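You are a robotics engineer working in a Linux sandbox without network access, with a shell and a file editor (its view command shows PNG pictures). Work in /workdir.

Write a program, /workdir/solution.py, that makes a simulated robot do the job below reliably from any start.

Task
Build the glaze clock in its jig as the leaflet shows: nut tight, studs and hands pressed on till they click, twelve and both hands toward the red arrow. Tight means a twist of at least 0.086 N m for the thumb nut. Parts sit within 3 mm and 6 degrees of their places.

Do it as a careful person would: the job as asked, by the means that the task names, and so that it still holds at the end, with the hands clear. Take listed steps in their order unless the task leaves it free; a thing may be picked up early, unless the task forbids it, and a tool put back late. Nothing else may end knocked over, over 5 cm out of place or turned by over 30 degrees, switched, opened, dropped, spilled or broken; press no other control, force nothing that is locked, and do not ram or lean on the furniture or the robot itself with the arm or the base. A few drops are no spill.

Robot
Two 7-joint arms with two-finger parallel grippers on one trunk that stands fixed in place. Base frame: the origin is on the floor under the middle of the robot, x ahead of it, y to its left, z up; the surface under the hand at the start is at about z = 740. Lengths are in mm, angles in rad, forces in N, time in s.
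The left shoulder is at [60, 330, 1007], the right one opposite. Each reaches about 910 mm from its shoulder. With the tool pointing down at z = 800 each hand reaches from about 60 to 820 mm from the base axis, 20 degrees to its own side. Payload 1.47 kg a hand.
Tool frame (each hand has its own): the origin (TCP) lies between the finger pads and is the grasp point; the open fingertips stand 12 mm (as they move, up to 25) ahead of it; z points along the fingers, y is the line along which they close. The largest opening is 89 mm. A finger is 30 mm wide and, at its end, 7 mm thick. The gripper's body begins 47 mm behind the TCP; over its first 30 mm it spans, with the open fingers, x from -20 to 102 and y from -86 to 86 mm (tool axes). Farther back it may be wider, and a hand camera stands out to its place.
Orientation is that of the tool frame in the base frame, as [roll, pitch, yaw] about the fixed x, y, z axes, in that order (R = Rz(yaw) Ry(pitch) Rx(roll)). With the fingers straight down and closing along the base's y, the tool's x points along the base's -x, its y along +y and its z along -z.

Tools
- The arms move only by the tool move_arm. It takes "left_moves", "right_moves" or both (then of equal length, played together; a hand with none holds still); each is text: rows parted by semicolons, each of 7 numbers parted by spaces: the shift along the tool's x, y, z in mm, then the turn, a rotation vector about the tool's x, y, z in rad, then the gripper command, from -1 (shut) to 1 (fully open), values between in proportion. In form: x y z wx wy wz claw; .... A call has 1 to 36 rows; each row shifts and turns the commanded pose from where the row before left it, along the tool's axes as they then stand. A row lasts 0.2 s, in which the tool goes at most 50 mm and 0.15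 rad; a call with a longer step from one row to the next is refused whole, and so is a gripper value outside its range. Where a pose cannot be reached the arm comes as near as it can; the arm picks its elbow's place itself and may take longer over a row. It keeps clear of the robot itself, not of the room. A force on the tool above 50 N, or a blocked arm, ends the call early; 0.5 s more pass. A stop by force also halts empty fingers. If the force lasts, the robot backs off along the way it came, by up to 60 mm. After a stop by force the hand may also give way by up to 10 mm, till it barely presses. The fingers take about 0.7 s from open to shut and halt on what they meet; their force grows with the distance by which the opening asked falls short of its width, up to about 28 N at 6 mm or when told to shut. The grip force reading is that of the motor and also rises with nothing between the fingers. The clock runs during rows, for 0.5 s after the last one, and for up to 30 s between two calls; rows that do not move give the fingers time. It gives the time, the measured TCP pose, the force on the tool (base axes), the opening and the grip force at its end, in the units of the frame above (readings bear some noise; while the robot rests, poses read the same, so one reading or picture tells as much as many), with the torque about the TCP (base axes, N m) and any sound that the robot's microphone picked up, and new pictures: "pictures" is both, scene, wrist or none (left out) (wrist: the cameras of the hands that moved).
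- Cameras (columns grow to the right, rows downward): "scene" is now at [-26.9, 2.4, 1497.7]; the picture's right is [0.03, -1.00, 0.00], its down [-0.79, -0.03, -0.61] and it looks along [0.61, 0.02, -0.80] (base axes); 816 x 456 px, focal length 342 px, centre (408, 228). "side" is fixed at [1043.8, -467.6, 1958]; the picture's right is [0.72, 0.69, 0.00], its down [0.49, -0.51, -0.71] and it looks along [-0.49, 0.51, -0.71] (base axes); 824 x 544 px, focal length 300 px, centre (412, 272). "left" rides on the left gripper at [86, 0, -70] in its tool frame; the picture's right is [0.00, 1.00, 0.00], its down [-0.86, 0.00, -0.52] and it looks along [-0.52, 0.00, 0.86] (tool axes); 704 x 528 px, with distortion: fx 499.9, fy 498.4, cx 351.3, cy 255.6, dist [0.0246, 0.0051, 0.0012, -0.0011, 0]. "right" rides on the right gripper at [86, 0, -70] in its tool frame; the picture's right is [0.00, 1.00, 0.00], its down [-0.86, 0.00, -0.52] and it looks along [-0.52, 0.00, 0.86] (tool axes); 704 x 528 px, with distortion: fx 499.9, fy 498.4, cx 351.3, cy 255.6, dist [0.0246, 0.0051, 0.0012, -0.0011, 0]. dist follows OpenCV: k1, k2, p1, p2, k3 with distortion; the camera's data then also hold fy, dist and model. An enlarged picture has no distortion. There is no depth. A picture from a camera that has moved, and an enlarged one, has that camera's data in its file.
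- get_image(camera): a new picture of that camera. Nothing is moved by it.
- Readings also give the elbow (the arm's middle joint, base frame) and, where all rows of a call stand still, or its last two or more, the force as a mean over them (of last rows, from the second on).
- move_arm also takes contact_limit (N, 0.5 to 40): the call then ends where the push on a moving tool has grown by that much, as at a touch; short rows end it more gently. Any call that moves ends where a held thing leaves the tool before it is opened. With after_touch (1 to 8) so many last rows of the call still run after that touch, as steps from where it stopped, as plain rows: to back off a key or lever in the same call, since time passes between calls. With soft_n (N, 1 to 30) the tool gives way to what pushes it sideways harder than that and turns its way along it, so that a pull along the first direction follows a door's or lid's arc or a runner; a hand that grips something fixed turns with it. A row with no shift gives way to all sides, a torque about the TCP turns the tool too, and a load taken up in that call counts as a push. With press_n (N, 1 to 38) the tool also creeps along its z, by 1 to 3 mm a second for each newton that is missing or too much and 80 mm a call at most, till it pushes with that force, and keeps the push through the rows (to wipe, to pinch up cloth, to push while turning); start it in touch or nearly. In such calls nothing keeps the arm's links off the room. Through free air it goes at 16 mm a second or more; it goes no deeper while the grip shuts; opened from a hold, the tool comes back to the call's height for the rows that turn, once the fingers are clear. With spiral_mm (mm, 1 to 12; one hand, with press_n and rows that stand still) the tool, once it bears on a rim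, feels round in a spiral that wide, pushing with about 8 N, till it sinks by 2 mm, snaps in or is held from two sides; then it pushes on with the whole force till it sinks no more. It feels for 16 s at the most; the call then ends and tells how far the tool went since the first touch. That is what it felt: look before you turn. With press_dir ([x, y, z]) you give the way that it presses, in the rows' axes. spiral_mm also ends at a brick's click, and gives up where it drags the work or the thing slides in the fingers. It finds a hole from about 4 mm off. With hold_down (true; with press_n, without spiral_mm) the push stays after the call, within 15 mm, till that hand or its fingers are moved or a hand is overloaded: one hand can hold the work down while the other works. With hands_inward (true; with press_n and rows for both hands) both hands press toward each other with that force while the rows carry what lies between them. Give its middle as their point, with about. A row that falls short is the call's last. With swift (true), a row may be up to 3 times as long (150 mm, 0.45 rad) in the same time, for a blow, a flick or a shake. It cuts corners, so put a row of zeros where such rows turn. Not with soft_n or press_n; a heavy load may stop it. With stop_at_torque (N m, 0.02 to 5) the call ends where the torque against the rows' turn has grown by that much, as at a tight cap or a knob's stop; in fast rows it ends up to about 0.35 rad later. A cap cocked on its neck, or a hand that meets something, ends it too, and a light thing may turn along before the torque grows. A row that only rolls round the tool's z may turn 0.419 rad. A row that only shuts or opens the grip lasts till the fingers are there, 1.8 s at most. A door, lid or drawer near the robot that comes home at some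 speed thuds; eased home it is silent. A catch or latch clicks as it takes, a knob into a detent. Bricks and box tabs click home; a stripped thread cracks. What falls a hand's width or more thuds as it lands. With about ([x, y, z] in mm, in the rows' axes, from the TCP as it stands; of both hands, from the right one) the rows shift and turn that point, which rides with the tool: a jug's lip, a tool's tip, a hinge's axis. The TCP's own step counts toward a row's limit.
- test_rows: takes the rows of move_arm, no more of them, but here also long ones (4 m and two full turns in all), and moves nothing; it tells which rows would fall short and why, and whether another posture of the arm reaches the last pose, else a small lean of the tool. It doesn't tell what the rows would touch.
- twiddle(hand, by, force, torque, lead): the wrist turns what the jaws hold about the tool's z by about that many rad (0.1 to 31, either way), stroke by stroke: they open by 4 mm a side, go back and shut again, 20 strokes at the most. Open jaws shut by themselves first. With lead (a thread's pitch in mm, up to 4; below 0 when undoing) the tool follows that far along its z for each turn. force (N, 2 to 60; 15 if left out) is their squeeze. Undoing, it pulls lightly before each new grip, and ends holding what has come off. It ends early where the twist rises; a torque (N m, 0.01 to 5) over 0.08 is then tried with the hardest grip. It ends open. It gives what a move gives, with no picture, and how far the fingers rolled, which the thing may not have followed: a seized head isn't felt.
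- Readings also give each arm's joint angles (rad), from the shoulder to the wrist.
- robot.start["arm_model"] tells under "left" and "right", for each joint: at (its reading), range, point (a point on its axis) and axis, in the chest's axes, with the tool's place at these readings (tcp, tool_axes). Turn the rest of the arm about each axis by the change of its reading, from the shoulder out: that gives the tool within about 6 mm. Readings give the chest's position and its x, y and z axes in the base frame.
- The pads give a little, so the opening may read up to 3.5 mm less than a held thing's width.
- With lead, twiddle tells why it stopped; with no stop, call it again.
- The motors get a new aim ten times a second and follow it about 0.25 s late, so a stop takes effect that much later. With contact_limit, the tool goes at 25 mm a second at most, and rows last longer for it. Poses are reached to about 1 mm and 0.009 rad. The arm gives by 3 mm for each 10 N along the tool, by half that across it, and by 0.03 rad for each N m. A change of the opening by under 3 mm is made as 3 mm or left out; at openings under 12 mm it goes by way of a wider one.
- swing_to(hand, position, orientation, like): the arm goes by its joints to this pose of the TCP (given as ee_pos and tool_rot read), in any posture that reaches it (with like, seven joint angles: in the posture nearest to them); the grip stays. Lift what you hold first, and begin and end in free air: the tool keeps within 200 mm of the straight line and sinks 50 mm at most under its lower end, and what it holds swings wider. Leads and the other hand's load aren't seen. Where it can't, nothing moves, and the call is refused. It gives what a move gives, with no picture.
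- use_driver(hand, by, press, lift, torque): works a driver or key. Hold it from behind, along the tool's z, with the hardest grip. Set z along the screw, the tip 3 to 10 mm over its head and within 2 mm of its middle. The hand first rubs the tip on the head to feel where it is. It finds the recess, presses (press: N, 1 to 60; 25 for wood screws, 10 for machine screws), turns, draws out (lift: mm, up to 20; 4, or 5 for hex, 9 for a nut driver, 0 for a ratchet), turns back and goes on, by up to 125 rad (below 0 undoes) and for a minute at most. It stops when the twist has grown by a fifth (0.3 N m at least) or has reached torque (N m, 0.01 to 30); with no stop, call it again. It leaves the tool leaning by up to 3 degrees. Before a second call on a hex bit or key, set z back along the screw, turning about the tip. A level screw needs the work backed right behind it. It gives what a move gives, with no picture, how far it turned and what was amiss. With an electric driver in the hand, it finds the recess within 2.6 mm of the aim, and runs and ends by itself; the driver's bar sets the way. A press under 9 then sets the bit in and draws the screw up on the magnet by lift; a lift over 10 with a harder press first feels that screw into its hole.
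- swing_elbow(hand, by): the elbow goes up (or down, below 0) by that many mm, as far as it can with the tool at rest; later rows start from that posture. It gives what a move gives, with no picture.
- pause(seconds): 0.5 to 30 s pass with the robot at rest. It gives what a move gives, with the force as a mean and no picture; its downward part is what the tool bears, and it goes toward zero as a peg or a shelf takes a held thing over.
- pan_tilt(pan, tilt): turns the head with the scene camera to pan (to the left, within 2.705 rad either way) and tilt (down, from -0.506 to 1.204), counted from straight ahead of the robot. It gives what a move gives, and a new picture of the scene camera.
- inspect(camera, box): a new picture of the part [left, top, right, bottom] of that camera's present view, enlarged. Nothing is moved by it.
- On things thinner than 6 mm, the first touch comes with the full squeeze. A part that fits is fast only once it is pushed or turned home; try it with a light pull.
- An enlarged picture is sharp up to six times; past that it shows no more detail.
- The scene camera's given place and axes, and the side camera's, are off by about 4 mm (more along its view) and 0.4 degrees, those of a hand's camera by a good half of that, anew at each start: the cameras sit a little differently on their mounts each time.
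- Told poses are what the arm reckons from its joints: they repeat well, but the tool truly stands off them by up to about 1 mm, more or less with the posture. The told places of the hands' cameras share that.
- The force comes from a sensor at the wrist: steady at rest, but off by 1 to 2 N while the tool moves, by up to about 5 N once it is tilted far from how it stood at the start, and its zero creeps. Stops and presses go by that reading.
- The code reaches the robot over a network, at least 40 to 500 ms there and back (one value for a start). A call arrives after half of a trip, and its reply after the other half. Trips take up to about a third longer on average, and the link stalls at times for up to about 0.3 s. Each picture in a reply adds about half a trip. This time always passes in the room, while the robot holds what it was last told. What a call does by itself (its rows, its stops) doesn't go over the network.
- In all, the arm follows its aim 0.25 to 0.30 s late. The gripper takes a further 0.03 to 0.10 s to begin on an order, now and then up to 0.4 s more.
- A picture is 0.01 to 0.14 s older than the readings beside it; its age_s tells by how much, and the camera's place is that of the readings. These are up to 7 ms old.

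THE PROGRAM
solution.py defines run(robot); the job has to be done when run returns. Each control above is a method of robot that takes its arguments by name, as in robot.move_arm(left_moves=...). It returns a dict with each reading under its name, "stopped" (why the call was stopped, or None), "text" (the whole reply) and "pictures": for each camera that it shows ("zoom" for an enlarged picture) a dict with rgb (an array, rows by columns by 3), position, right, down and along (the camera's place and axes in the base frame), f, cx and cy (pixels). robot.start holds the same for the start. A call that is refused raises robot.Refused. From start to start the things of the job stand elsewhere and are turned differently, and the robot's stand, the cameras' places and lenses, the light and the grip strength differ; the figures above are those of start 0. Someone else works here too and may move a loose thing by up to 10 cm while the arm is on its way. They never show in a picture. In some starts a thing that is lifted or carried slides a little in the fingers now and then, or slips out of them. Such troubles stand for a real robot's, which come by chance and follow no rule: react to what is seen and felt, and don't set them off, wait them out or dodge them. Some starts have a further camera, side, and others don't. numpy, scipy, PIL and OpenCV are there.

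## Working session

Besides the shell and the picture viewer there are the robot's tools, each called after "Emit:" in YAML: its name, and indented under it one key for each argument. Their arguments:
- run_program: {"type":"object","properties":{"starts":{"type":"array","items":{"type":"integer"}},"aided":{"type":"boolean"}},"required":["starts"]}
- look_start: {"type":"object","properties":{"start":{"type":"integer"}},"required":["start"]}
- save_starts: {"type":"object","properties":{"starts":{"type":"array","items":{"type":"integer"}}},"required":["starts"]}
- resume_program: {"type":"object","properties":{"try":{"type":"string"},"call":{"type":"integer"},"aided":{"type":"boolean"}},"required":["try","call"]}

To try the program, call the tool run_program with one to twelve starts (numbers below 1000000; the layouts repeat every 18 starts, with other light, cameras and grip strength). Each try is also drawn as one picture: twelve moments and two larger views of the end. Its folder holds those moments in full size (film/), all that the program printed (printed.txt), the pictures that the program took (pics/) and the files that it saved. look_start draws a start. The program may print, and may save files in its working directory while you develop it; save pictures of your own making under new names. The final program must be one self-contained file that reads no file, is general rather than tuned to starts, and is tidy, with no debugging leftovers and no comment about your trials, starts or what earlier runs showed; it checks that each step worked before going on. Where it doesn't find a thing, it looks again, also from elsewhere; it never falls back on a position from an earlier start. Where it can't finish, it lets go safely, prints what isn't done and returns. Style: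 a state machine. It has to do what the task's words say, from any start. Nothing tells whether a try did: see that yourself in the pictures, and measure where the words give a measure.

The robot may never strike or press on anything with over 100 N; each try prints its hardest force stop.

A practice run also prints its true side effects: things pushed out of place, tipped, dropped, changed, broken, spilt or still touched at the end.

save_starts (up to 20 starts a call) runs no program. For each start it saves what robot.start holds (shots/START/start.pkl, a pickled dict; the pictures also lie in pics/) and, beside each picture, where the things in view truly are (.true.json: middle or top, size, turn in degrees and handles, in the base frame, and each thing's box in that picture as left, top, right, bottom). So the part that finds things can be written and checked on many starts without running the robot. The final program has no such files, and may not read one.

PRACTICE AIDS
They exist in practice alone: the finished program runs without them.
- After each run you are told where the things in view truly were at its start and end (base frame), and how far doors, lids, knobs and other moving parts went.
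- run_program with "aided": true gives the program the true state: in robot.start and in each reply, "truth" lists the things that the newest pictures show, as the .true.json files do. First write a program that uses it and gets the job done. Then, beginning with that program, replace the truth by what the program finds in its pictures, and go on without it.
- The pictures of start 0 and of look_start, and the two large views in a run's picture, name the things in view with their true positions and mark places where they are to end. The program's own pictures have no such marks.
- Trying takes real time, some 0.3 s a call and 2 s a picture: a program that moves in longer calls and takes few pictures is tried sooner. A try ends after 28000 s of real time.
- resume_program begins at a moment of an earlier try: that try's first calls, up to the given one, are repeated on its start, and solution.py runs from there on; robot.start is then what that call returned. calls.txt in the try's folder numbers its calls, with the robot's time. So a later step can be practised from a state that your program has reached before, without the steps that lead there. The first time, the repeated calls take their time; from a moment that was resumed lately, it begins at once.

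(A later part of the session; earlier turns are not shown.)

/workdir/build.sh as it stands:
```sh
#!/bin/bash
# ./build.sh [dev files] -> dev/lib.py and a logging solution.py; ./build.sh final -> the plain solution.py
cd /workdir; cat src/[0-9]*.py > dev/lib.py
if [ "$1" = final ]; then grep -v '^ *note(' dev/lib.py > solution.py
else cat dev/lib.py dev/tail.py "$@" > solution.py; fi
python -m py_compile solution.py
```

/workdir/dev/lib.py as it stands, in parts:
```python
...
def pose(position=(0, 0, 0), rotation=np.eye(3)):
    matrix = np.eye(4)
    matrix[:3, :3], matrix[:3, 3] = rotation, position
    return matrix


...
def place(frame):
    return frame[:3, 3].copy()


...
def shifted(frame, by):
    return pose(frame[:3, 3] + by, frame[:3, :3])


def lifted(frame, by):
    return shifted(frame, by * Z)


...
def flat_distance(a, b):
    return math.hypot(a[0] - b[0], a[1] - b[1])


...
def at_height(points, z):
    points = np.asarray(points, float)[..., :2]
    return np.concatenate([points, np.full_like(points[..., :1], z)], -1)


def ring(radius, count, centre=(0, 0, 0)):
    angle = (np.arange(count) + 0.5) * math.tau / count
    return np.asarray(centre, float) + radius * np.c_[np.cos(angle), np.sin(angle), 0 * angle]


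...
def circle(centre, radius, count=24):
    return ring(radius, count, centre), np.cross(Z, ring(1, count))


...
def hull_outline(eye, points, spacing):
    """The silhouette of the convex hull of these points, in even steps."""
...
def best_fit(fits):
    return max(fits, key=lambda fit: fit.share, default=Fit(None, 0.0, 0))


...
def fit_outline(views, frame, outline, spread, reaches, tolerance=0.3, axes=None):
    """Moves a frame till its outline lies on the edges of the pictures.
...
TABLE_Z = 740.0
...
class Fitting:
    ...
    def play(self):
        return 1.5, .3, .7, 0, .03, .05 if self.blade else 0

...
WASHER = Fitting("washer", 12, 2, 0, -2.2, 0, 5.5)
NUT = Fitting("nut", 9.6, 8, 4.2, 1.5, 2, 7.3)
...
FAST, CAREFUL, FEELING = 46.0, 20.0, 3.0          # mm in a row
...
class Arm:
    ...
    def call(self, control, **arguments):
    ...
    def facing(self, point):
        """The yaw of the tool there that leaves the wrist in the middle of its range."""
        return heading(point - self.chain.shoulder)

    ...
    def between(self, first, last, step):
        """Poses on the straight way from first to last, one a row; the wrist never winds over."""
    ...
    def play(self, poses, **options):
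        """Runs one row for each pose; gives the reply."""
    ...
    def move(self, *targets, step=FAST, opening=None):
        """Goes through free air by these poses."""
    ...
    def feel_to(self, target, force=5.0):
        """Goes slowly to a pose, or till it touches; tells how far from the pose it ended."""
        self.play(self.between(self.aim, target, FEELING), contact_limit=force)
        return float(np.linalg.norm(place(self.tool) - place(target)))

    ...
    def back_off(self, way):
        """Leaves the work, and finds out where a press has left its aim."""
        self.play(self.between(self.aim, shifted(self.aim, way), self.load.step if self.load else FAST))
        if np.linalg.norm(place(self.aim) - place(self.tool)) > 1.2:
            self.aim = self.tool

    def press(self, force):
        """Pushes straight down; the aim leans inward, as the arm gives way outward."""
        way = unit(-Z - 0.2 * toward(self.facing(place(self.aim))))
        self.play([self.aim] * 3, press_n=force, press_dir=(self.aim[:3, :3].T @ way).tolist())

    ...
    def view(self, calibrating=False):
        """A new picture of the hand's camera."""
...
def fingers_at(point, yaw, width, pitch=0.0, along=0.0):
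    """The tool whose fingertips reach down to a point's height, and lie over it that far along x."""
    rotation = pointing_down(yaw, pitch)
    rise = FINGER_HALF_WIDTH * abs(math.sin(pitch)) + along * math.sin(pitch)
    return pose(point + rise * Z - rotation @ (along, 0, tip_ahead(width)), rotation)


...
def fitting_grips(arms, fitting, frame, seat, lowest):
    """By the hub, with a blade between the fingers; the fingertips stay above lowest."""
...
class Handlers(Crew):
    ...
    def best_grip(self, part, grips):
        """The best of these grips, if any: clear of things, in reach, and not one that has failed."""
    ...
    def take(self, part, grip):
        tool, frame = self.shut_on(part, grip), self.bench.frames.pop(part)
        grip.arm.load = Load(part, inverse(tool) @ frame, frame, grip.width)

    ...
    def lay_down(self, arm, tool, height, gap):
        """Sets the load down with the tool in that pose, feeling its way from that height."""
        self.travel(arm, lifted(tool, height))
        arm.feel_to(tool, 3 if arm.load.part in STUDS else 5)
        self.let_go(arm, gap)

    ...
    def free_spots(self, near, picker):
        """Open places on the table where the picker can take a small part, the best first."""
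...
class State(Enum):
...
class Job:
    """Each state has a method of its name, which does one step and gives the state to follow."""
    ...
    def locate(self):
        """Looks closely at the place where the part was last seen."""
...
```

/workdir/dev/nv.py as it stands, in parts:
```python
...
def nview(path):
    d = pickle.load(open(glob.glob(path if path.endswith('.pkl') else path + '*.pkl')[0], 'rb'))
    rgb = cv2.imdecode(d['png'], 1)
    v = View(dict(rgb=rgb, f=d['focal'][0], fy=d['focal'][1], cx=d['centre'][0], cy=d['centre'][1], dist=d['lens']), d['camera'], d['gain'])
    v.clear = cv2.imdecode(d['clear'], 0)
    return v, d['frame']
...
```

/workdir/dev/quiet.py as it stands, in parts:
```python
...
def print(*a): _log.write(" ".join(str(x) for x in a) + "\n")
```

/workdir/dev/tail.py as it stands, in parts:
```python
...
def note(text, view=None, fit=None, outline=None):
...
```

View /tmp/m.png

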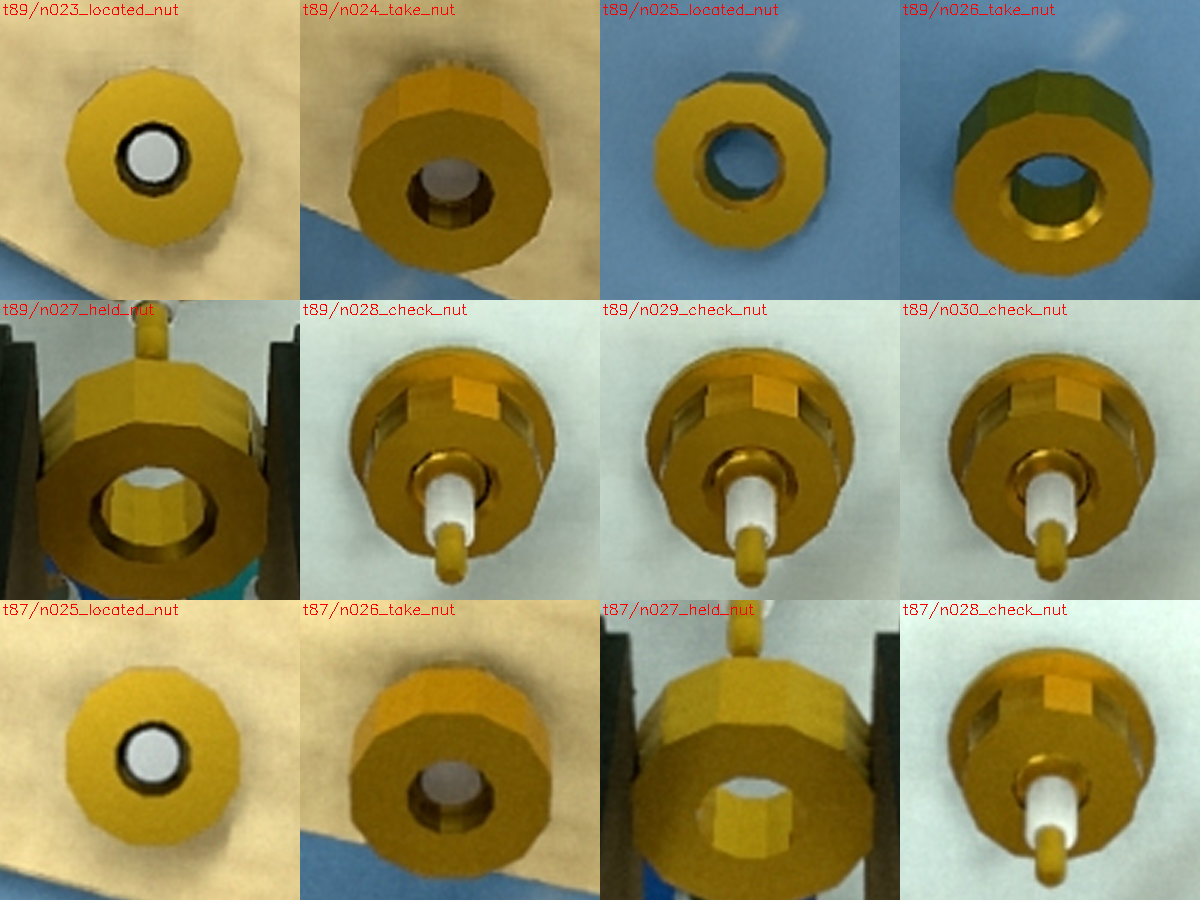

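```bash
cd /workdir && for r in 009 012 016 019 022 031; do for d in runs/${r}_*; do grep -nE "^== |left the tool|has left the fingers" $d/log.txt | awk -v d=$d '/== /{s=$0} /left the tool|has left/{ if ($0 !~ /!!/ || $0 ~ /has left/) print d, s}' ; done; done | cut -c1-90; ls -d runs/{009,012,016,019,022,031}_* | wc -l; cat dev/x_washer.py; ls -d runs/*/ | cut -c6-8 | uniq -c | tr '\n' ' '
```

```text
runs/019_start65 192:== SET_ON face
runs/022_start85 65:== SET_ON movement
runs/031_start89 257:== SET_ON nut
runs/031_start97 155:== SET_ON face
60
def run(robot):
    try:
        base = pickle.load(open("/workdir/shots/2/start.pkl", "rb"))
    except Exception as e:
        print("no file", e); return
    class R:
        start = {**base, **{k: v for k, v in robot.start.items() if k != "pictures"}}
        Refused = robot.Refused
        def __getattr__(s, n): return getattr(robot, n)
    arm = Arm(R(), dict(R.start), "right")
    arm.told_mount = Arm(type("S", (), dict(start=base)), dict(base), "right").told_mount
    arm.mount = arm.told_mount
    arm.view(True)
    frame = pose((412, -65.8, 740))
    for rep in range(3):
        for name, force, steps in (("gentle4", 4, (26, 22.5)), ("gentle1", 1, (26, 22.5)), ("gentle15", 15, (26, 22.5)), ("g20", 4, (26, 20)), ("two", 4, (26, 0))):
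            tool = fingers_at(place(frame) + 0.3 * Z, arm.facing(place(frame)) + 0.35, 24)
            arm.move(lifted(tool, 30), opening=62)
            v = arm.view()
            fit = best_fit(fit_outline([v], shifted(frame, s), WASHER.outline, [3, 3, 0, 0, 0, 0], [4, 2, 1, .5]) for s in (np.zeros(3), *ring(4, 6), *ring(8, 10)))
            if fit.share < .5:
                print("lost", name); return
            frame = fit.frame
            tool = fingers_at(place(frame) + 0.3 * Z, arm.facing(place(frame)) + 0.35, 24)
            arm.move(lifted(tool, 8), step=CAREFUL, opening=32)
            arm.feel_to(tool)
            arm.press(force)
            z0 = arm.tool[2, 3]
            ws = [arm.grip(w) for w in steps]
            dz = arm.tool[2, 3] - z0
            arm.play([lifted(arm.aim, 12)])
            w1 = arm.width
            w2 = arm.grip(SHUT)
            print(name, ws, f"h{z0 - 740:.1f} dz{dz:.1f} lifted {w1} shut {w2}")
            if w2 > 10:
                arm.aim = arm.tool
                arm.feel_to(tool, 3)
                arm.grip(32)
            arm.back_off(30 * Z)
      1 002       1 003       4 004      12 005       3 006       2 007       3 008       4 009       8 010       8 011       8 012       8 013       8 014       1 015      12 016       1 017       1 018      12 019       4 020       3 021      12 022       1 023       1 024       1 025       1 027       1 028       4 029       4 030      12 031 
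```

```bash
cd /workdir && cat runs/015_*/printed.txt | cut -c1-200 | head -30; for d in runs/013_*; do echo $d; grep -E "^!!" $d/log.txt | cut -c1-120 | uniq -c | head -14; tail -1 $d/printed.txt | cut -c1-60; done; cat dev/inject.py dev/inj_a.py
```

```text
gentle4 [25.9, 20.0] h24.9 dz2.0 lifted 21.9 shut 0.0
gentle1 [25.9, 22.7] h24.8 dz1.5 lifted 22.4 shut 0.0
gentle15 [25.9, 22.4] h24.3 dz2.0 lifted 21.9 shut 0.0
g20 [21.3, 20.8] h24.6 dz1.5 lifted 20.0 shut 0.0
two [26.5, 0.0] h24.7 dz1.5 lifted 0.0 shut 0.0
gentle4 [25.7, 23.2] h24.6 dz1.3 lifted 22.4 shut 0.0
gentle1 [26.7, 23.2] h24.9 dz1.6 lifted 22.7 shut 0.0
gentle15 [25.9, 22.7] h24.1 dz3.0 lifted 22.7 shut 0.0
g20 [25.1, 18.4] h24.8 dz2.1 lifted 20.8 shut 0.0
two [26.5, 0.0] h24.7 dz1.3 lifted 0.0 shut 0.0
gentle4 [26.5, 20.0] h24.7 dz2.2 lifted 22.7 shut 0.0
gentle1 [23.5, 23.2] h24.7 dz1.5 lifted 22.7 shut 0.0
gentle15 [26.7, 21.6] h24.1 dz1.3 lifted 22.7 shut 0.0
g20 [26.5, 19.7] h24.7 dz2.3 lifted 19.7 shut 0.0
two [25.9, 0.0] h24.8 dz1.5 lifted 0.0 shut 0.0
runs/013_start36
      1 !! ## dropping ('movement', '') at [615.   2. 809.]
      1 !! the left arm was stopped: the held thing left the tool
      1 !! ## dropping ('face', '') at [605. 270. 878.]
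      1 !! the left arm was stopped: the held thing left the tool
      1 !! ## dropping ('washer', '') at [614.  -1. 814.]
      1 !! the right arm was stopped: the held thing left the tool
      1 !! ## dropping ('nut', '') at [ 533. -240.  796.]
      1 !! the right arm was stopped: the held thing left the tool
The clock is built.
runs/013_start37
      1 !! ## dropping ('movement', '') at [631. 143. 809.]
      1 !! the left arm was stopped: the held thing left the tool
      1 !! ## dropping ('face', '') at [700. 441. 850.]
      1 !! the left arm was stopped: the held thing left the tool
      1 !! ## dropping ('washer', '') at [657.  81. 814.]
      1 !! the left arm was stopped: the held thing left the tool
      6 !! the fingers missed the washer
      1 !! ## dropping ('nut', '') at [589. -84. 798.]
      1 !! the left arm was stopped: the held thing left the tool
The clock is built.
runs/013_start38
      1 !! ## dropping ('movement', '') at [340. 111. 810.]
      1 !! the left arm was stopped: the held thing left the tool
      1 !! ## dropping ('face', '') at [533. 250. 793.]
      1 !! the left arm was stopped: the held thing left the tool
      1 !! ## dropping ('washer', '') at [364. -86. 815.]
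      1 !! the right arm was stopped: the held thing left the tool
      1 !! the fingers met something beside the washer
      1 !! the fingers missed the washer
      1 !! the fingers met something beside the washer
      2 !! the fingers missed the washer
      1 !! the fingers met something beside the washer
      2 !! the nut does not show from near
      1 !! the nut is no longer where it was
      1 !! the nut does not show from near
Not fitted: nut; the nut does not show from near.
runs/013_start40
      1 !! ## dropping ('movement', '') at [518.  31. 810.]
      1 !! the left arm was stopped: the held thing left the tool
      1 !! ## dropping ('face', '') at [596. 401. 878.]
      1 !! the left arm was stopped: the held thing left the tool
      1 !! ## dropping ('washer', '') at [657.  80. 815.]
      1 !! the left arm was stopped: the held thing left the tool
      1 !! the fingers missed the washer
      1 !! ## dropping ('nut', '') at [644.  47. 810.]
      1 !! the left arm was stopped: the held thing left the tool
The clock is built.
runs/013_start41
      1 !! ## dropping ('movement', '') at [595. -48. 810.]
      1 !! the right arm was stopped: the held thing left the tool
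      1 !! ## dropping ('face', '') at [613. 149. 764.]
      1 !! the right arm was stopped: the held thing left the tool
      1 !! ## dropping ('washer', '') at [ 578. -120.  815.]
      1 !! the right arm was stopped: the held thing left the tool
      8 !! the fingers missed the washer
      1 !! the fingers met something beside the washer
Not fitted: washer, nut; the fingers met something beside th
runs/013_start42
      1 !! ## dropping ('movement', '') at [426.  87. 810.]
      1 !! the left arm was stopped: the held thing left the tool
      1 !! ## dropping ('face', '') at [453. 262. 869.]
      1 !! the left arm was stopped: the held thing left the tool
      1 !! ## dropping ('washer', '') at [ 389. -135.  796.]
      1 !! the right arm was stopped: the held thing left the tool
      6 !! the fingers missed the washer
      1 !! ## dropping ('nut', '') at [459.  32. 812.]
      1 !! the right arm was stopped: the held thing left the tool
The clock is built.
runs/013_start43
      1 !! ## dropping ('movement', '') at [414. 198. 775.]
      1 !! the left arm was stopped: the held thing left the tool
      1 !! the movement does not sit in its place
      1 !! ## dropping ('face', '') at [559. 260. 877.]
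      1 !! the left arm was stopped: the held thing left the tool
      1 !! ## dropping ('washer', '') at [506.  34. 816.]
      1 !! the right arm was stopped: the held thing left the tool
      4 !! the fingers missed the washer
      1 !! ## dropping ('nut', '') at [475. -39. 807.]
      1 !! the right arm was stopped: the held thing left the tool
      1 !! the nut does not come tight
     11 !! the right arm fell short of its goal
Not fitted: nut; the right arm fell short of its goal.
runs/013_start44
      1 !! ## dropping ('movement', '') at [603. 148. 810.]
      1 !! the left arm was stopped: the held thing left the tool
      1 !! the movement is no longer where it was
      3 !! the fingers missed the movement
      1 !! the movement is no longer where it was
      3 !! the fingers missed the movement
      1 !! the movement is no longer where it was
Not fitted: movement, face, washer, nut; the movement is no 


# ---- development only: lets go of parts on the way, to practise the recovery ----
import random
_plan = {}
_play = Arm.play
def _dropping(self, poses, **options):
    load = self.load
    key = load and (load.part.name, self.side if load.part in STUDS else "")
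    if load and not options and self.opening == SHUT and key in _plan:
        if _plan[key] < len(poses):
            k = _plan.pop(key)
            if k:
                _play(self, poses[:k])
            note(f"!! ## dropping {key} at {np.round(place(self.tool @ load.held))}")
            self.opening = load.width + 14
            _play(self, [self.aim])
            self.opening = SHUT
            reply = _play(self, [self.aim])
            reply["stopped"] = "stopped: the held thing left the tool"
            return reply
        _plan[key] -= len(poses)
    return _play(self, poses, **options)
Arm.play = _dropping
_run2 = run
def run(robot):
    rng = random.Random(int(robot.start["pictures"]["scene"]["rgb"].sum()))
    make_plan(rng)
    _run2(robot)
def make_plan(rng):
    _plan.update({("movement", ""): rng.randint(1, 16), ("face", ""): rng.randint(1, 40), ("washer", ""): rng.randint(1, 16), ("nut", ""): rng.randint(1, 16)})
LEAFLET_ORDER = LEAFLET_ORDER[:4]
```

```bash
cd /workdir && for s in 37 38 40 41 42 43 36; do echo "--$s"; sed -n "/dropping ('washer/,/== CHECK_PART washer/p" runs/013_start$s/log.txt | grep -E "take_washer|grip for|^!!|== SET_ON" | awk '/take_washer/{printf "%s ", substr($0, index($0,"at"))} /grip for/{printf "lean %s roll %s room %s ", $(NF-2), $NF, $9} /^!!/{print $0} /SET_ON/{print "OK"}' | cut -c1-150; done
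```

```text
--37
!! ## dropping ('washer', '') at [657.  81. 814.]
!! the left arm was stopped: the held thing left the tool
lean 0.00 roll 0.00 room 0.8 at [644.7  56.8 773.9] !! the fingers missed the washer
lean 0.00 roll 1.40 room 0.8 at [642.9  53.4 773.9] !! the fingers missed the washer
lean 0.00 roll -1.40 room 0.8 at [643.7  51.6 773.9] !! the fingers missed the washer
lean 0.10 roll 1.04 room 0.8 at [646.3  52.1 773.9] !! the fingers missed the washer
lean 0.00 roll 1.75 room 0.8 at [646.5  51.9 773.9] !! the fingers missed the washer
lean 0.10 roll 2.09 room 0.8 at [647.1  51.8 773.9] !! the fingers missed the washer
lean 0.10 roll 2.44 room 0.8 at [646.9  52.6 773.9] OK
--38
!! ## dropping ('washer', '') at [364. -86. 815.]
!! the right arm was stopped: the held thing left the tool
lean 0.00 roll -0.35 room 0.8 at [363.7 -86.  750. ] !! the fingers met something beside the washer
lean 0.00 roll 0.35 room 0.8 at [363.7 -86.2 750. ] !! the fingers missed the washer
lean 0.00 roll 1.05 room 0.8 at [360.9 -89.1 750. ] !! the fingers met something beside the washer
lean 0.00 roll -0.70 room 0.8 at [360.4 -88.  750. ] !! the fingers missed the washer
lean 0.00 roll 0.70 room 0.8 at [365.3 -91.9 750. ] !! the fingers missed the washer
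lean 0.00 roll -0.70 room 0.8 at [366.7 -94.1 750. ] !! the fingers met something beside the washer
lean 0.00 roll -1.05 room 0.8 at [366.8 -93.8 750. ] OK
--40
!! ## dropping ('washer', '') at [657.  80. 815.]
!! the left arm was stopped: the held thing left the tool
lean 0.00 roll 0.00 room 0.8 at [650.5  65.  774.5] !! the fingers missed the washer
lean 0.00 roll 0.35 room 0.8 at [650.   61.1 774.5] OK
--41
!! ## dropping ('washer', '') at [ 578. -120.  815.]
!! the right arm was stopped: the held thing left the tool
lean 0.10 roll 1.74 room 0.8 at [ 644.6 -101.2  774.3] !! the fingers missed the washer
lean 0.10 roll 1.74 room 0.8 at [ 644.5 -101.3  774.3] !! the fingers missed the washer
lean 0.10 roll 1.74 room 0.8 at [ 644.5 -101.3  774.3] !! the fingers missed the washer
lean 0.10 roll 1.74 room 0.8 at [ 644.  -101.2  774.3] !! the fingers missed the washer
lean 0.10 roll 1.74 room 0.8 at [ 644.3 -100.9  774.3] !! the fingers missed the washer
lean 0.10 roll 1.74 room 0.8 at [ 644.3 -100.9  774.3] !! the fingers missed the washer
lean 0.10 roll 1.04 room -2.9 at [ 644.3 -100.6  774.3] !! the fingers missed the washer
lean 0.20 roll 1.39 room -2.2 at [ 644.1 -100.9  774.3] !! the fingers missed the washer
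lean 0.00 roll -0.70 room -3.2 at [ 645.7 -101.2  774.3] !! the fingers met something beside the washer
--42
!! ## dropping ('washer', '') at [ 389. -135.  796.]
!! the right arm was stopped: the held thing left the tool
lean 0.00 roll 1.05 room 0.8 at [ 395.4 -158.7  750. ] !! the fingers missed the washer
lean 0.00 roll -0.70 room 0.8 at [ 397.6 -158.3  750. ] !! the fingers missed the washer
lean 0.10 roll 1.38 room 0.8 at [ 396.2 -158.2  750. ] !! the fingers missed the washer
lean 0.10 roll -1.04 room 0.8 at [ 399.  -156.3  750. ] !! the fingers missed the washer
lean 0.00 roll -0.70 room 0.8 at [ 400.8 -158.2  750. ] !! the fingers missed the washer
lean 0.10 roll -1.04 room 0.8 at [ 402.9 -159.5  750. ] !! the fingers missed the washer
lean 0.10 roll 0.00 room -0.9 at [ 402.4 -161.2  750. ] OK
--43
!! ## dropping ('washer', '') at [506.  34. 816.]
!! the right arm was stopped: the held thing left the tool
lean 0.00 roll 1.05 room 0.8 at [503.7  34.7 774.1] !! the fingers missed the washer
lean 0.10 roll 1.39 room 0.8 at [546.   -2.6 774.1] !! the fingers missed the washer
lean 0.00 roll 0.70 room 0.8 at [501.1  40.9 774.1] !! the fingers missed the washer
lean 0.00 roll 0.35 room 0.8 at [500.8  44.4 774.1] !! the fingers missed the washer
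lean 0.00 roll 0.00 room 0.8 at [498.7  44.8 774.1] OK
--36
!! ## dropping ('washer', '') at [614.  -1. 814.]
!! the right arm was stopped: the held thing left the tool
lean 0.00 roll 0.00 room 0.8 at [ 6.159e+02 -2.000e-01  7.749e+02] OK
```

```bash
cd /workdir; cat dev/tail.py | head -70; cat > dev/x_wash2.py <<'EOF'


def _x_next(self):
    crew, bench = self.crew, self.bench
    self.part = WASHER
    self.locate()
    frame = bench[WASHER]; arm = self.picker
    grip = crew.best_grip(WASHER, fitting_grips([arm], WASHER, frame, frame, 750.3))
    crew.take(WASHER, grip)
    spot = at_height(crew.free_spots(place(frame), arm)[0], TABLE_Z)
    crew.lay_down(arm, fingers_at(spot + 0.3 * Z, arm.facing(spot), 24), 30, 12)
    frame = pose(spot)
    def find(v, frame):
        return best_fit(fit_outline([v], shifted(frame, s), WASHER.outline, [3, 3, 0, 0, 0, 0], [4, 2, 1, .5]) for s in (np.zeros(3), *ring(4, 6), *ring(8, 10)))
    n = 0
    for rep in range(3):
        for name, w in (("after", 23.8), ("after", 23.3), ("within", 23.8), ("within", 23.3), ("within", 22.8), ("hard", 23.3), ("hard", 0), ("twiddle", 3)):
            n += 1
            yaw = arm.facing(place(frame)) + 0.17 * (n % 5 - 2)
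            tool = fingers_at(place(frame) + 0.3 * Z, yaw, 24)
            arm.move(lifted(tool, 25), opening=40)
            fit = find(arm.view(), frame)
            if fit.share < .5:
                print("lost", name); return State.DONE
            frame = fit.frame
            tool = fingers_at(place(frame) + 0.3 * Z, yaw, 24)
            arm.move(lifted(tool, 6), step=CAREFUL, opening=28.5)
            arm.feel_to(tool)
            arm.press(20 if name == "hard" else 3)
            z0, w0 = arm.tool[2, 3], arm.width
            if name == "after":
                arm.grip(w)
            elif name == "twiddle":
                r = arm.call("twiddle", hand=arm.side, by=-0.3, force=w, lead=-1.0)
                arm.aim, arm.opening = arm.tool, arm.width
                if rep == 0: note("!! " + r["text"].splitlines()[-1][:200])
            else:
                arm.opening = w
                arm.press(20 if name == "hard" else 4)
            dz, w1, gf = arm.tool[2, 3] - z0, arm.width, arm.readings[arm.side + "_grip_force"]
            z1 = arm.tool
            arm.play(arm.between(arm.aim, lifted(arm.aim, 20), 10))
            v = arm.view()
            up = find(v, lifted(frame, arm.tool[2, 3] - tool[2, 3]))
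            down = find(v, frame)
            held = flat_distance(place(up.frame), place(frame)) < 4 and up.share > down.share - 0.1
            note(f"!! {name} {w}: h{z0 - 740:.1f} w0 {w0} dz{dz:.1f} w {w1} -> {arm.width} gf {gf} up {up.share:.2f} down {down.share:.2f} {'HELD' if held else ''}")
            if held:
                arm.feel_to(z1, 3)
                arm.grip(32)
                arm.back_off(25 * Z)
    return State.DONE
Job.next_part = _x_next
EOF
./build.sh dev/x_wash2.py
```

```text
# ---- development only ----
import traceback, pickle, time as _time
_log = open("log.txt", "w", buffering=1)
_count = [0]
def note(text, view=None, fit=None, outline=None):
    if view is not None:
        frame = fit.frame if isinstance(fit, Fit) else fit
        views = view
        im = view.rgb.copy()
        if frame is not None and outline is not None:
            pts = outline(apply(inverse(frame), place(view.camera)))[0]
            px = view.project(apply(frame, pts))
            for p, ok in zip(px, view.shows(px)):
                cv2.circle(im, (int(p[0]), int(p[1])), 0, (255, 0, 255) if ok else (0, 255, 255), -1)
        _count[0] += 1
        name = "n%03d_%s" % (_count[0], text.replace(" ", "_")[:30])
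        cv2.imwrite(name + ".jpg", im[..., ::-1], [cv2.IMWRITE_JPEG_QUALITY, 92])
        with open(name + ".pkl", "wb") as f:
            pickle.dump(dict(png=cv2.imencode(".jpg", view.rgb, [cv2.IMWRITE_JPEG_QUALITY, 98, cv2.IMWRITE_JPEG_SAMPLING_FACTOR, cv2.IMWRITE_JPEG_SAMPLING_FACTOR_444])[1], clear=cv2.imencode(".png", view.clear)[1], camera=view.camera, gain=view.gain, focal=view.focal, centre=view.centre, lens=view.lens, frame=frame), f)
        text = name + (" share %.2f/%d" % (fit.share, fit.seen) if isinstance(fit, Fit) else "") + (" at %s" % np.round(place(frame), 1) if frame is not None else "")
    _log.write(text + "\n")
_call = Arm.call
_READ = ("time_s", "left_", "right_", "chest", "head pan", "left joints", "right joints", "stops so far")
def _logged(self, control, **a):
    r = _call(self, control, **a)
    if control not in ("get_image", "inspect"):
        s = self.side
        extra = " | ".join(l for l in r["text"].split("\n") if l and not l.startswith(_READ))
        opts = {k: v for k, v in a.items() if not k.endswith("_moves") and k not in ("hand", "position", "orientation", "like", "press_dir")}
        n = a[s + "_moves"].count(";") + 1 if s + "_moves" in a else ""
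        _log.write(f"   {r['time_s']:.1f} {s[0]} {control[:4]}{n} {opts or ''} p{r[s + '_ee_pos']} w{r[s + '_width']} F{r[s + '_ft_force']} q{[round(r[s + '_joint angles'][i], 1) for i in (2, 4, 5)]} e{self.elbow_aside:.0f} {extra}\n")
    return r
Arm.call = _logged
_run = run
def run(robot):
    try:
        _run(robot)
    except Exception:
        note(traceback.format_exc()); print("crashed")
```

Emit:
run_program:
  starts: [87,89,93]

```text
start 87: the program ran to its end; ended at 314 s after 257 calls; force stops 0; side effects: none; picture: runs/032_start87/film.png
truly, at the start (base frame, mm): clock movement middle [509.0, 153.0, 765.0], turned 96.0 degrees; clock face middle [572.0, 396.0, 750.0], turned -174.0 degrees; brass washer middle [512.0, -114.0, 759.0], turned -85.0 degrees; thumb nut middle [517.0, -160.0, 762.0], turned -85.0 degrees; hour stud middle [756.0, -282.0, 748.0], turned 128.0 degrees; hour stud middle [489.0, 62.0, 748.0], turned -100.0 degrees; hour stud middle [444.0, -79.0, 748.0], turned 9.0 degrees; hour stud middle [533.0, -310.0, 748.0], turned 43.0 degrees; hour stud middle [447.0, -269.0, 748.0], turned -173.0 degrees; hour stud middle [409.0, -184.0, 748.0], turned 131.0 degrees; hour stud middle [642.0, -397.0, 748.0], turned -26.0 degrees; hour stud middle [605.0, -35.0, 748.0], turned -54.0 degrees; hour stud middle [639.0, 142.0, 748.0], turned -133.0 degrees; hour stud middle [652.0, -70.0, 748.0], turned -115.0 degrees; hour stud middle [763.0, -194.0, 748.0], turned -97.0 degrees; hour stud middle [718.0, -79.0, 748.0], turned 151.0 degrees
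truly, at the end (base frame, mm): clock movement middle [509.0, 153.0, 765.0], turned 96.0 degrees; clock face middle [572.0, 396.0, 750.0], turned -174.0 degrees; brass washer middle [451.0, -21.0, 741.0], turned -62.0 degrees; thumb nut middle [517.0, -160.0, 762.0], turned -85.0 degrees; hour stud middle [756.0, -282.0, 748.0], turned 128.0 degrees; hour stud middle [489.0, 62.0, 748.0], turned -100.0 degrees; hour stud middle [444.0, -79.0, 748.0], turned 9.0 degrees; hour stud middle [533.0, -310.0, 748.0], turned 43.0 degrees; hour stud middle [447.0, -269.0, 748.0], turned -173.0 degrees; hour stud middle [409.0, -184.0, 748.0], turned 131.0 degrees; hour stud middle [642.0, -397.0, 748.0], turned -26.0 degrees; hour stud middle [605.0, -35.0, 748.0], turned -54.0 degrees; hour stud middle [639.0, 142.0, 748.0], turned -133.0 degrees; hour stud middle [652.0, -70.0, 748.0], turned -115.0 degrees; hour stud middle [763.0, -194.0, 748.0], turned -97.0 degrees; hour stud middle [718.0, -79.0, 748.0], turned 151.0 degrees
Not fitted: movement, face, washer, nut, red stud, orange stud, yellow stud, green stud, teal stud, blue stud, purple stud, pink stud, white stud, tan stud, brown stud, black stud, hour hand, minute hand; it took too many tries.

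start 89: the program ran to its end; ended at 341 s after 246 calls; force stops 3, the hardest at 50 N; side effects: none; picture: runs/032_start89/film.png
truly, at the start (base frame, mm): clock movement middle [357.0, 70.0, 765.0], turned -70.0 degrees; clock face middle [437.0, 328.0, 750.0], turned -141.0 degrees; brass washer middle [425.0, -76.0, 759.0], turned -90.0 degrees; thumb nut middle [425.0, -122.0, 762.0], turned -90.0 degrees; hour stud middle [446.0, -295.0, 750.0], turned -4.0 degrees; hour stud middle [523.0, 10.0, 748.0], turned 105.0 degrees; hour stud middle [635.0, -1.0, 748.0], turned 31.0 degrees; hour stud middle [423.0, -6.0, 748.0], turned -72.0 degrees; hour stud middle [305.0, -167.0, 748.0], turned -118.0 degrees; hour stud middle [475.0, -295.0, 748.0], turned -121.0 degrees; hour stud middle [642.0, -274.0, 748.0], turned 140.0 degrees; hour stud middle [464.0, -15.0, 748.0], turned 48.0 degrees; hour stud middle [628.0, -188.0, 748.0], turned 163.0 degrees; hour stud middle [394.0, 113.0, 748.0], turned -19.0 degrees; hour stud middle [325.0, -115.0, 748.0], turned -148.0 degrees; hour stud middle [291.0, -26.0, 748.0], turned -39.0 degrees
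truly, at the end (base frame, mm): clock movement middle [357.0, 70.0, 765.0], turned -70.0 degrees; clock face middle [437.0, 328.0, 750.0], turned -141.0 degrees; brass washer middle [353.0, -69.0, 741.0], turned -75.0 degrees; thumb nut middle [425.0, -122.0, 762.0], turned -90.0 degrees; hour stud middle [446.0, -295.0, 750.0], turned -4.0 degrees; hour stud middle [523.0, 10.0, 748.0], turned 105.0 degrees; hour stud middle [635.0, -1.0, 748.0], turned 31.0 degrees; hour stud middle [423.0, -6.0, 748.0], turned -72.0 degrees; hour stud middle [305.0, -167.0, 748.0], turned -118.0 degrees; hour stud middle [475.0, -295.0, 748.0], turned -121.0 degrees; hour stud middle [642.0, -274.0, 748.0], turned 140.0 degrees; hour stud middle [464.0, -15.0, 748.0], turned 48.0 degrees; hour stud middle [628.0, -188.0, 748.0], turned 163.0 degrees; hour stud middle [394.0, 113.0, 748.0], turned -19.0 degrees; hour stud middle [325.0, -115.0, 748.0], turned -148.0 degrees; hour stud middle [291.0, -26.0, 748.0], turned -39.0 degrees
Not fitted: movement, face, washer, nut, red stud, orange stud, yellow stud, green stud, teal stud, blue stud, purple stud, pink stud, white stud, tan stud, brown stud, black stud, hour hand, minute hand; it took too many tries.

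start 93: the program ran to its end; ended at 257 s after 234 calls; force stops 2, the hardest at 50 N; side effects: none; picture: runs/032_start93/film.png
truly, at the start (base frame, mm): clock movement middle [395.0, 215.0, 765.0], turned 12.0 degrees; clock face middle [582.0, 185.0, 750.0], turned -99.0 degrees; brass washer middle [475.0, -176.0, 759.0], turned -90.0 degrees; thumb nut middle [475.0, -222.0, 762.0], turned -90.0 degrees; hour stud middle [617.0, -452.0, 748.0], turned 44.0 degrees; hour stud middle [350.0, -374.0, 748.0], turned 147.0 degrees; hour stud middle [563.0, -379.0, 748.0], turned 60.0 degrees; hour stud middle [697.0, -3.0, 748.0], turned 139.0 degrees; hour stud middle [555.0, -208.0, 748.0], turned -145.0 degrees; hour stud middle [660.0, -429.0, 748.0], turned -28.0 degrees; hour stud middle [417.0, -364.0, 748.0], turned -26.0 degrees; hour stud middle [385.0, -179.0, 748.0], turned 17.0 degrees; hour stud middle [433.0, -124.0, 748.0], turned 137.0 degrees; hour stud middle [488.0, -110.0, 748.0], turned 24.0 degrees; hour stud middle [722.0, -252.0, 748.0], turned 106.0 degrees; hour stud middle [372.0, -106.0, 748.0], turned -29.0 degrees
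truly, at the end (base frame, mm): clock movement middle [395.0, 215.0, 765.0], turned 12.0 degrees; clock face middle [582.0, 185.0, 750.0], turned -99.0 degrees; brass washer middle [396.0, -245.0, 741.0], turned -84.0 degrees; thumb nut middle [475.0, -222.0, 762.0], turned -90.0 degrees; hour stud middle [617.0, -452.0, 748.0], turned 44.0 degrees; hour stud middle [350.0, -374.0, 748.0], turned 147.0 degrees; hour stud middle [563.0, -379.0, 748.0], turned 60.0 degrees; hour stud middle [697.0, -3.0, 748.0], turned 139.0 degrees; hour stud middle [555.0, -208.0, 748.0], turned -145.0 degrees; hour stud middle [660.0, -429.0, 748.0], turned -28.0 degrees; hour stud middle [417.0, -364.0, 748.0], turned -26.0 degrees; hour stud middle [385.0, -179.0, 748.0], turned 17.0 degrees; hour stud middle [433.0, -124.0, 748.0], turned 137.0 degrees; hour stud middle [488.0, -110.0, 748.0], turned 24.0 degrees; hour stud middle [722.0, -252.0, 748.0], turned 106.0 degrees; hour stud middle [372.0, -106.0, 748.0], turned -29.0 degrees
Not fitted: movement, face, washer, nut, red stud, orange stud, yellow stud, green stud, teal stud, blue stud, purple stud, pink stud, white stud, tan stud, brown stud, black stud, hour hand, minute hand; it took too many tries.
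```

```bash
cd /workdir; for d in runs/032_*; do echo $d; grep "^!!" $d/log.txt | cut -c4-110 | sort -s -k1,2; done; grep -h "twid" runs/032_start87/log.txt | head -3 | cut -c1-300
```

```text
runs/032_start87
after 23.3: h24.8 w0 28.8 dz0.0 w 23.5 -> 21.5 gf 3.1 up 0.32 down 1.00 
after 23.3: h24.9 w0 28.8 dz0.6 w 22.5 -> 21.5 gf 2.5 up 0.40 down 1.00 
after 23.3: h24.9 w0 28.8 dz1.2 w 22.5 -> 22.0 gf 1.0 up 0.33 down 1.00 
after 23.8: h24.9 w0 28.8 dz0.8 w 22.5 -> 24.8 gf 1.8 up 0.34 down 1.00 
after 23.8: h24.8 w0 28.0 dz0.2 w 23.5 -> 23.5 gf 4.8 up 0.98 down 0.32 HELD
after 23.8: h25.1 w0 28.0 dz-0.2 w 24.0 -> 24.0 gf 0.5 up 0.35 down 1.00 
hard 0: h24.7 w0 28.8 dz1.6 w 2.8 -> 0.0 gf 3.7 up 0.70 down 1.00 
hard 0: h25.1 w0 27.2 dz1.1 w 0.0 -> 0.0 gf 13.3 up 0.62 down 1.00 
hard 0: h24.2 w0 29.2 dz2.5 w 4.0 -> 0.0 gf 4.6 up 0.56 down 1.00 
hard 23.3: h24.4 w0 28.8 dz1.9 w 20.8 -> 22.8 gf 3.0 up 0.37 down 0.98 
hard 23.3: h23.9 w0 31.2 dz1.1 w 23.5 -> 23.2 gf 11.8 up 0.98 down 0.37 HELD
hard 23.3: h24.8 w0 26.0 dz2.0 w 23.5 -> 23.5 gf 0.1 up 0.17 down 1.00 
stopped: the grip shut on nothing
twiddle 3: h24.7 w0 28.0 dz1.4 w 0.0 -> 0.0 gf 22.8 up 0.43 down 1.00 
twiddle 3: h25.0 w0 28.0 dz1.9 w 0.0 -> 0.0 gf 22.9 up 0.40 down 1.00 
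twiddle 3: h24.7 w0 28.0 dz0.4 w 35.2 -> 35.2 gf 0.0 up 0.31 down 0.97 
within 22.8: h24.8 w0 28.5 dz1.3 w 22.8 -> 22.8 gf 0.1 up 0.32 down 1.00 
within 22.8: h24.8 w0 28.8 dz1.3 w 22.8 -> 22.0 gf 2.1 up 0.31 down 1.00 
within 22.8: h25.0 w0 28.5 dz1.5 w 22.8 -> 22.8 gf 0.1 up 0.36 down 1.00 
within 23.3: h24.7 w0 28.5 dz0.2 w 23.5 -> 23.5 gf 1.2 up 0.98 down 0.22 HELD
within 23.3: h24.8 w0 28.8 dz0.2 w 23.2 -> 22.8 gf 0.3 up 0.35 down 1.00 
within 23.3: h24.8 w0 28.8 dz0.9 w 23.2 -> 23.2 gf 0.2 up 0.30 down 1.00 
within 23.8: h24.9 w0 28.8 dz0.6 w 23.2 -> 23.2 gf 0.1 up 0.31 down 1.00 
within 23.8: h24.9 w0 28.8 dz1.4 w 22.0 -> 24.8 gf 1.5 up 0.28 down 1.00 
within 23.8: h24.7 w0 28.5 dz0.2 w 23.5 -> 23.5 gf 4.0 up 1.00 down 0.28 HELD
runs/032_start89
after 23.3: h24.9 w0 28.7 dz1.8 w 20.4 -> 23.6 gf 2.1 up 0.35 down 1.00 
after 23.3: h25.0 w0 28.1 dz0.3 w 23.1 -> 23.1 gf 0.3 up 0.48 down 0.22 HELD
after 23.3: h24.8 w0 28.4 dz0.8 w 22.4 -> 21.6 gf 2.0 up 0.29 down 1.00 
after 23.8: h25.0 w0 28.7 dz0.3 w 22.8 -> 24.8 gf 3.0 up 0.29 down 1.00 
after 23.8: h24.8 w0 28.1 dz0.2 w 23.6 -> 23.6 gf 5.6 up 1.00 down 0.31 HELD
after 23.8: h24.8 w0 28.1 dz0.2 w 23.6 -> 23.6 gf 5.3 up 0.98 down 0.38 HELD
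hard 0: h24.9 w0 25.7 dz0.2 w 23.6 -> 23.6 gf 27.1 up 0.94 down 0.32 HELD
hard 0: h24.9 w0 24.5 dz1.8 w 0.0 -> 0.0 gf 0.3 up 0.22 down 1.00 
hard 0: h24.8 w0 29.2 dz1.6 w 0.0 -> 0.0 gf 23.2 up 0.31 down 1.00 
hard 23.3: h24.8 w0 29.2 dz1.7 w 21.6 -> 24.5 gf 0.5 up 0.19 down 1.00 
hard 23.3: h24.8 w0 25.2 dz1.8 w 22.8 -> 21.6 gf 2.6 up 0.37 down 1.00 
hard 23.3: h25.0 w0 29.2 dz0.2 w 23.6 -> 23.6 gf 2.7 up 1.00 down 0.31 HELD
strokes: 0
twiddle 3: h24.9 w0 28.1 dz1.9 w 0.0 -> 0.0 gf 22.3 up 0.58 down 1.00 
twiddle 3: h24.9 w0 28.1 dz2.3 w 0.0 -> 0.0 gf 22.0 up 0.47 down 1.00 
twiddle 3: h24.9 w0 28.1 dz0.2 w 35.2 -> 35.2 gf 0.1 up 0.22 down 0.98 
within 22.8: h25.0 w0 28.4 dz0.2 w 23.6 -> 22.4 gf 2.2 up 0.29 down 1.00 
within 22.8: h24.8 w0 28.7 dz0.2 w 23.1 -> 22.8 gf 1.1 up 0.35 down 1.00 
within 22.8: h24.7 w0 28.1 dz2.0 w 21.2 -> 21.2 gf 0.9 up 0.21 down 0.98 
within 23.3: h24.9 w0 28.7 dz1.1 w 23.1 -> 23.1 gf 0.5 up 0.28 down 1.00 
within 23.3: h24.9 w0 28.7 dz0.2 w 23.6 -> 23.6 gf 0.0 up 0.33 down 1.00 
within 23.3: h24.7 w0 28.1 dz1.9 w 21.9 -> 24.0 gf 2.3 up 0.27 down 1.00 
within 23.8: h24.8 w0 28.4 dz0.2 w 23.6 -> 23.6 gf 7.2 up 1.00 down 0.33 HELD
within 23.8: h24.9 w0 28.4 dz0.5 w 24.8 -> 24.8 gf 0.1 up 0.17 down 1.00 
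within 23.8: h25.0 w0 28.7 dz0.3 w 23.6 -> 23.6 gf 3.6 up 0.98 down 0.28 HELD
runs/032_start93
after 23.3: h24.9 w0 28.8 dz0.2 w 23.2 -> 22.8 gf 0.7 up 0.31 down 1.00 
after 23.3: h24.8 w0 28.8 dz1.4 w 23.7 -> 23.2 gf 0.9 up 0.23 down 1.00 
after 23.3: h24.9 w0 28.3 dz1.6 w 21.6 -> 24.4 gf 0.7 up 0.18 down 1.00 
after 23.8: h24.8 w0 28.8 dz1.4 w 22.1 -> 24.8 gf 1.0 up 0.24 down 1.00 
after 23.8: h24.9 w0 28.1 dz0.3 w 23.7 -> 23.7 gf 5.7 up 0.98 down 0.25 HELD
after 23.8: h25.0 w0 28.1 dz1.5 w 22.1 -> 24.4 gf 2.9 up 0.30 down 1.00 
hard 0: h24.7 w0 29.2 dz1.5 w 0.0 -> 0.0 gf 4.3 up 0.45 down 1.00 
hard 0: h24.4 w0 28.3 dz1.9 w 0.0 -> 0.0 gf 21.9 up 0.16 down 1.00 
hard 0: h24.7 w0 29.2 dz1.5 w 0.0 -> 0.0 gf 21.8 up 0.52 down 1.00 
hard 23.3: h24.7 w0 25.3 dz2.8 w 17.2 -> 23.2 gf 0.1 up 0.23 down 1.00 
hard 23.3: h25.4 w0 28.8 dz-0.5 w 23.7 -> 23.7 gf 2.1 up 1.00 down 0.41 HELD
hard 23.3: h24.2 w0 30.8 dz2.7 w 19.1 -> 23.2 gf 0.1 up 0.21 down 0.96 
stopped: the jaws are shut, and hold nothing
twiddle 3: h24.9 w0 28.1 dz1.7 w 0.0 -> 0.0 gf 21.6 up 0.51 down 1.00 
twiddle 3: h25.0 w0 28.1 dz2.1 w 12.9 -> 12.9 gf 0.0 up 0.25 down 1.00 
twiddle 3: h25.0 w0 28.1 dz0.4 w 34.7 -> 34.7 gf 0.0 up 0.14 down 1.00 
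within 22.8: h24.9 w0 28.3 dz1.5 w 22.3 -> 21.6 gf 1.8 up 0.33 down 1.00 
within 22.8: h24.9 w0 28.8 dz2.0 w 22.8 -> 22.8 gf 0.1 up 0.25 down 0.94 
within 22.8: h24.9 w0 28.3 dz1.5 w 21.6 -> 21.6 gf 0.4 up 0.21 down 1.00 
within 23.3: h24.9 w0 28.1 dz0.2 w 23.7 -> 23.7 gf 0.3 up 0.98 down 0.24 HELD
within 23.3: h24.9 w0 28.3 dz1.4 w 23.7 -> 23.7 gf 0.1 up 0.17 down 1.00 
within 23.3: h24.9 w0 28.3 dz0.2 w 23.7 -> 23.7 gf 0.3 up 0.22 down 1.00 
within 23.8: h24.9 w0 28.1 dz2.1 w 21.2 -> 23.9 gf 0.9 up 0.19 down 1.00 
within 23.8: h24.8 w0 28.3 dz2.0 w 22.1 -> 24.4 gf 1.9 up 0.25 down 1.00 
within 23.8: h24.9 w0 28.3 dz0.2 w 23.7 -> 23.7 gf 0.9 up 0.16 down 1.00 
   130.8 r twid {'by': -0.3, 'force': 3, 'lead': -1.0} p[449.3, -18.8, 766.1] w0.0 F[0.0, -0.1, 0.3] q[0.5, -0.4, 0.6] e66 fingers rolled: 0.0 | strokes: 0 | stopped: the grip shut on nothing
!! twiddle 3: h24.7 w0 28.0 dz1.4 w 0.0 -> 0.0 gf 22.8 up 0.43 down 1.00 
   229.3 r twid {'by': -0.3, 'force': 3, 'lead': -1.0} p[450.8, -19.6, 766.9] w0.0 F[0.2, 0.0, 0.0] q[0.4, -0.3, 0.6] e50 fingers rolled: 0.0 | strokes: 1 | stopped: the grip shut on nothing
```

```bash
cd /workdir && for d in runs/0{22,31}_*; do sed -n '/== SET_ON nut/,/== TIGHTEN_NUT/p' $d/log.txt | grep "seat miss" | tail -1; done | tr -d '[]' | awk '{printf "%s ", $NF}'; echo; cat > /tmp/t3.py <<'EOF'
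import sys,glob; sys.path.insert(0,'/workdir/dev')
from nv import *
fs=glob.glob('/workdir/runs/013_*/n*located_nut.pkl')+glob.glob('/workdir/runs/031_start8*/n*located_nut.pkl')+glob.glob('/workdir/runs/031_start89/n026*.pkl')
for f in sorted(fs):
    v,fr=nview(f)
    hub=fit_outline([v],fr,lambda eye: hull_outline(eye,NUT.bulk,1.2),[2,2,0,0,0,0],[2,1,.5])
    print(f[14:40],np.round(fr[2,3]),f'{hub.share:.2f}',[round(fit_outline([v],hub.frame,lambda eye: circle(8*Z,r,16),[.2,.2,0,0,0,0],[.4]).share,2) for r in (4.2,4.8,5.0,5.2,5.4,5.6)])
EOF
python /tmp/t3.py
```

```text
5.33 5.31 5.75 6.25 6.22 6.01 6.12 5.68 5.97 5.6 5.74 6.18 6.14 5.68 0.29 6.05 6.19 6.47 6.27 6.63 6.45 5.46 5.78 6.5 
013_start36/n028_located_n 758.0 0.65 [1.0, 0.31, 0.19, 0.0, 0.0, 0.0]
013_start36/n030_located_n 750.0 0.67 [0.94, 0.25, 0.0, 0.0, 0.0, 0.0]
013_start37/n041_located_n 758.0 0.98 [1.0, 0.31, 0.0, 0.0, 0.0, 0.0]
013_start37/n043_located_n 750.0 0.92 [1.0, 0.31, 0.0, 0.0, 0.0, 0.0]
013_start38/n049_located_n 750.0 0.55 [0.56, 0.31, 0.31, 0.31, 0.25, 0.19]
013_start38/n056_located_n 750.0 0.55 [0.5, 0.31, 0.38, 0.31, 0.25, 0.19]
013_start38/n058_located_n 750.0 0.58 [0.5, 0.38, 0.31, 0.31, 0.19, 0.19]
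013_start38/n060_located_n 750.0 0.55 [0.5, 0.44, 0.31, 0.31, 0.31, 0.19]
013_start38/n062_located_n 750.0 0.55 [0.5, 0.38, 0.38, 0.31, 0.25, 0.19]
013_start40/n029_located_n 758.0 0.92 [1.0, 0.31, 0.0, 0.0, 0.0, 0.0]
013_start40/n031_located_n 775.0 0.85 [1.0, 0.31, 0.0, 0.0, 0.0, 0.0]
013_start42/n035_located_n 758.0 0.94 [0.81, 0.31, 0.06, 0.0, 0.0, 0.0]
013_start42/n037_located_n 775.0 0.77 [1.0, 0.25, 0.19, 0.0, 0.0, 0.0]
013_start43/n042_located_n 758.0 0.87 [1.0, 0.31, 0.0, 0.0, 0.0, 0.0]
013_start43/n044_located_n 740.0 0.70 [0.75, 0.44, 0.56, 0.38, 0.31, 0.25]
031_start87/n025_located_n 758.0 0.94 [1.0, 0.31, 0.0, 0.0, 0.0, 0.0]
031_start88/n052_located_n 758.0 0.96 [1.0, 0.25, 0.0, 0.0, 0.0, 0.0]
031_start89/n023_located_n 758.0 0.79 [1.0, 0.31, 0.0, 0.0, 0.0, 0.0]
031_start89/n025_located_n 740.0 0.87 [0.81, 0.38, 0.5, 0.44, 0.44, 0.31]
031_start89/n026_take_nut. 740.0 0.74 [0.81, 0.31, 0.69, 0.94, 0.62, 0.44]
```

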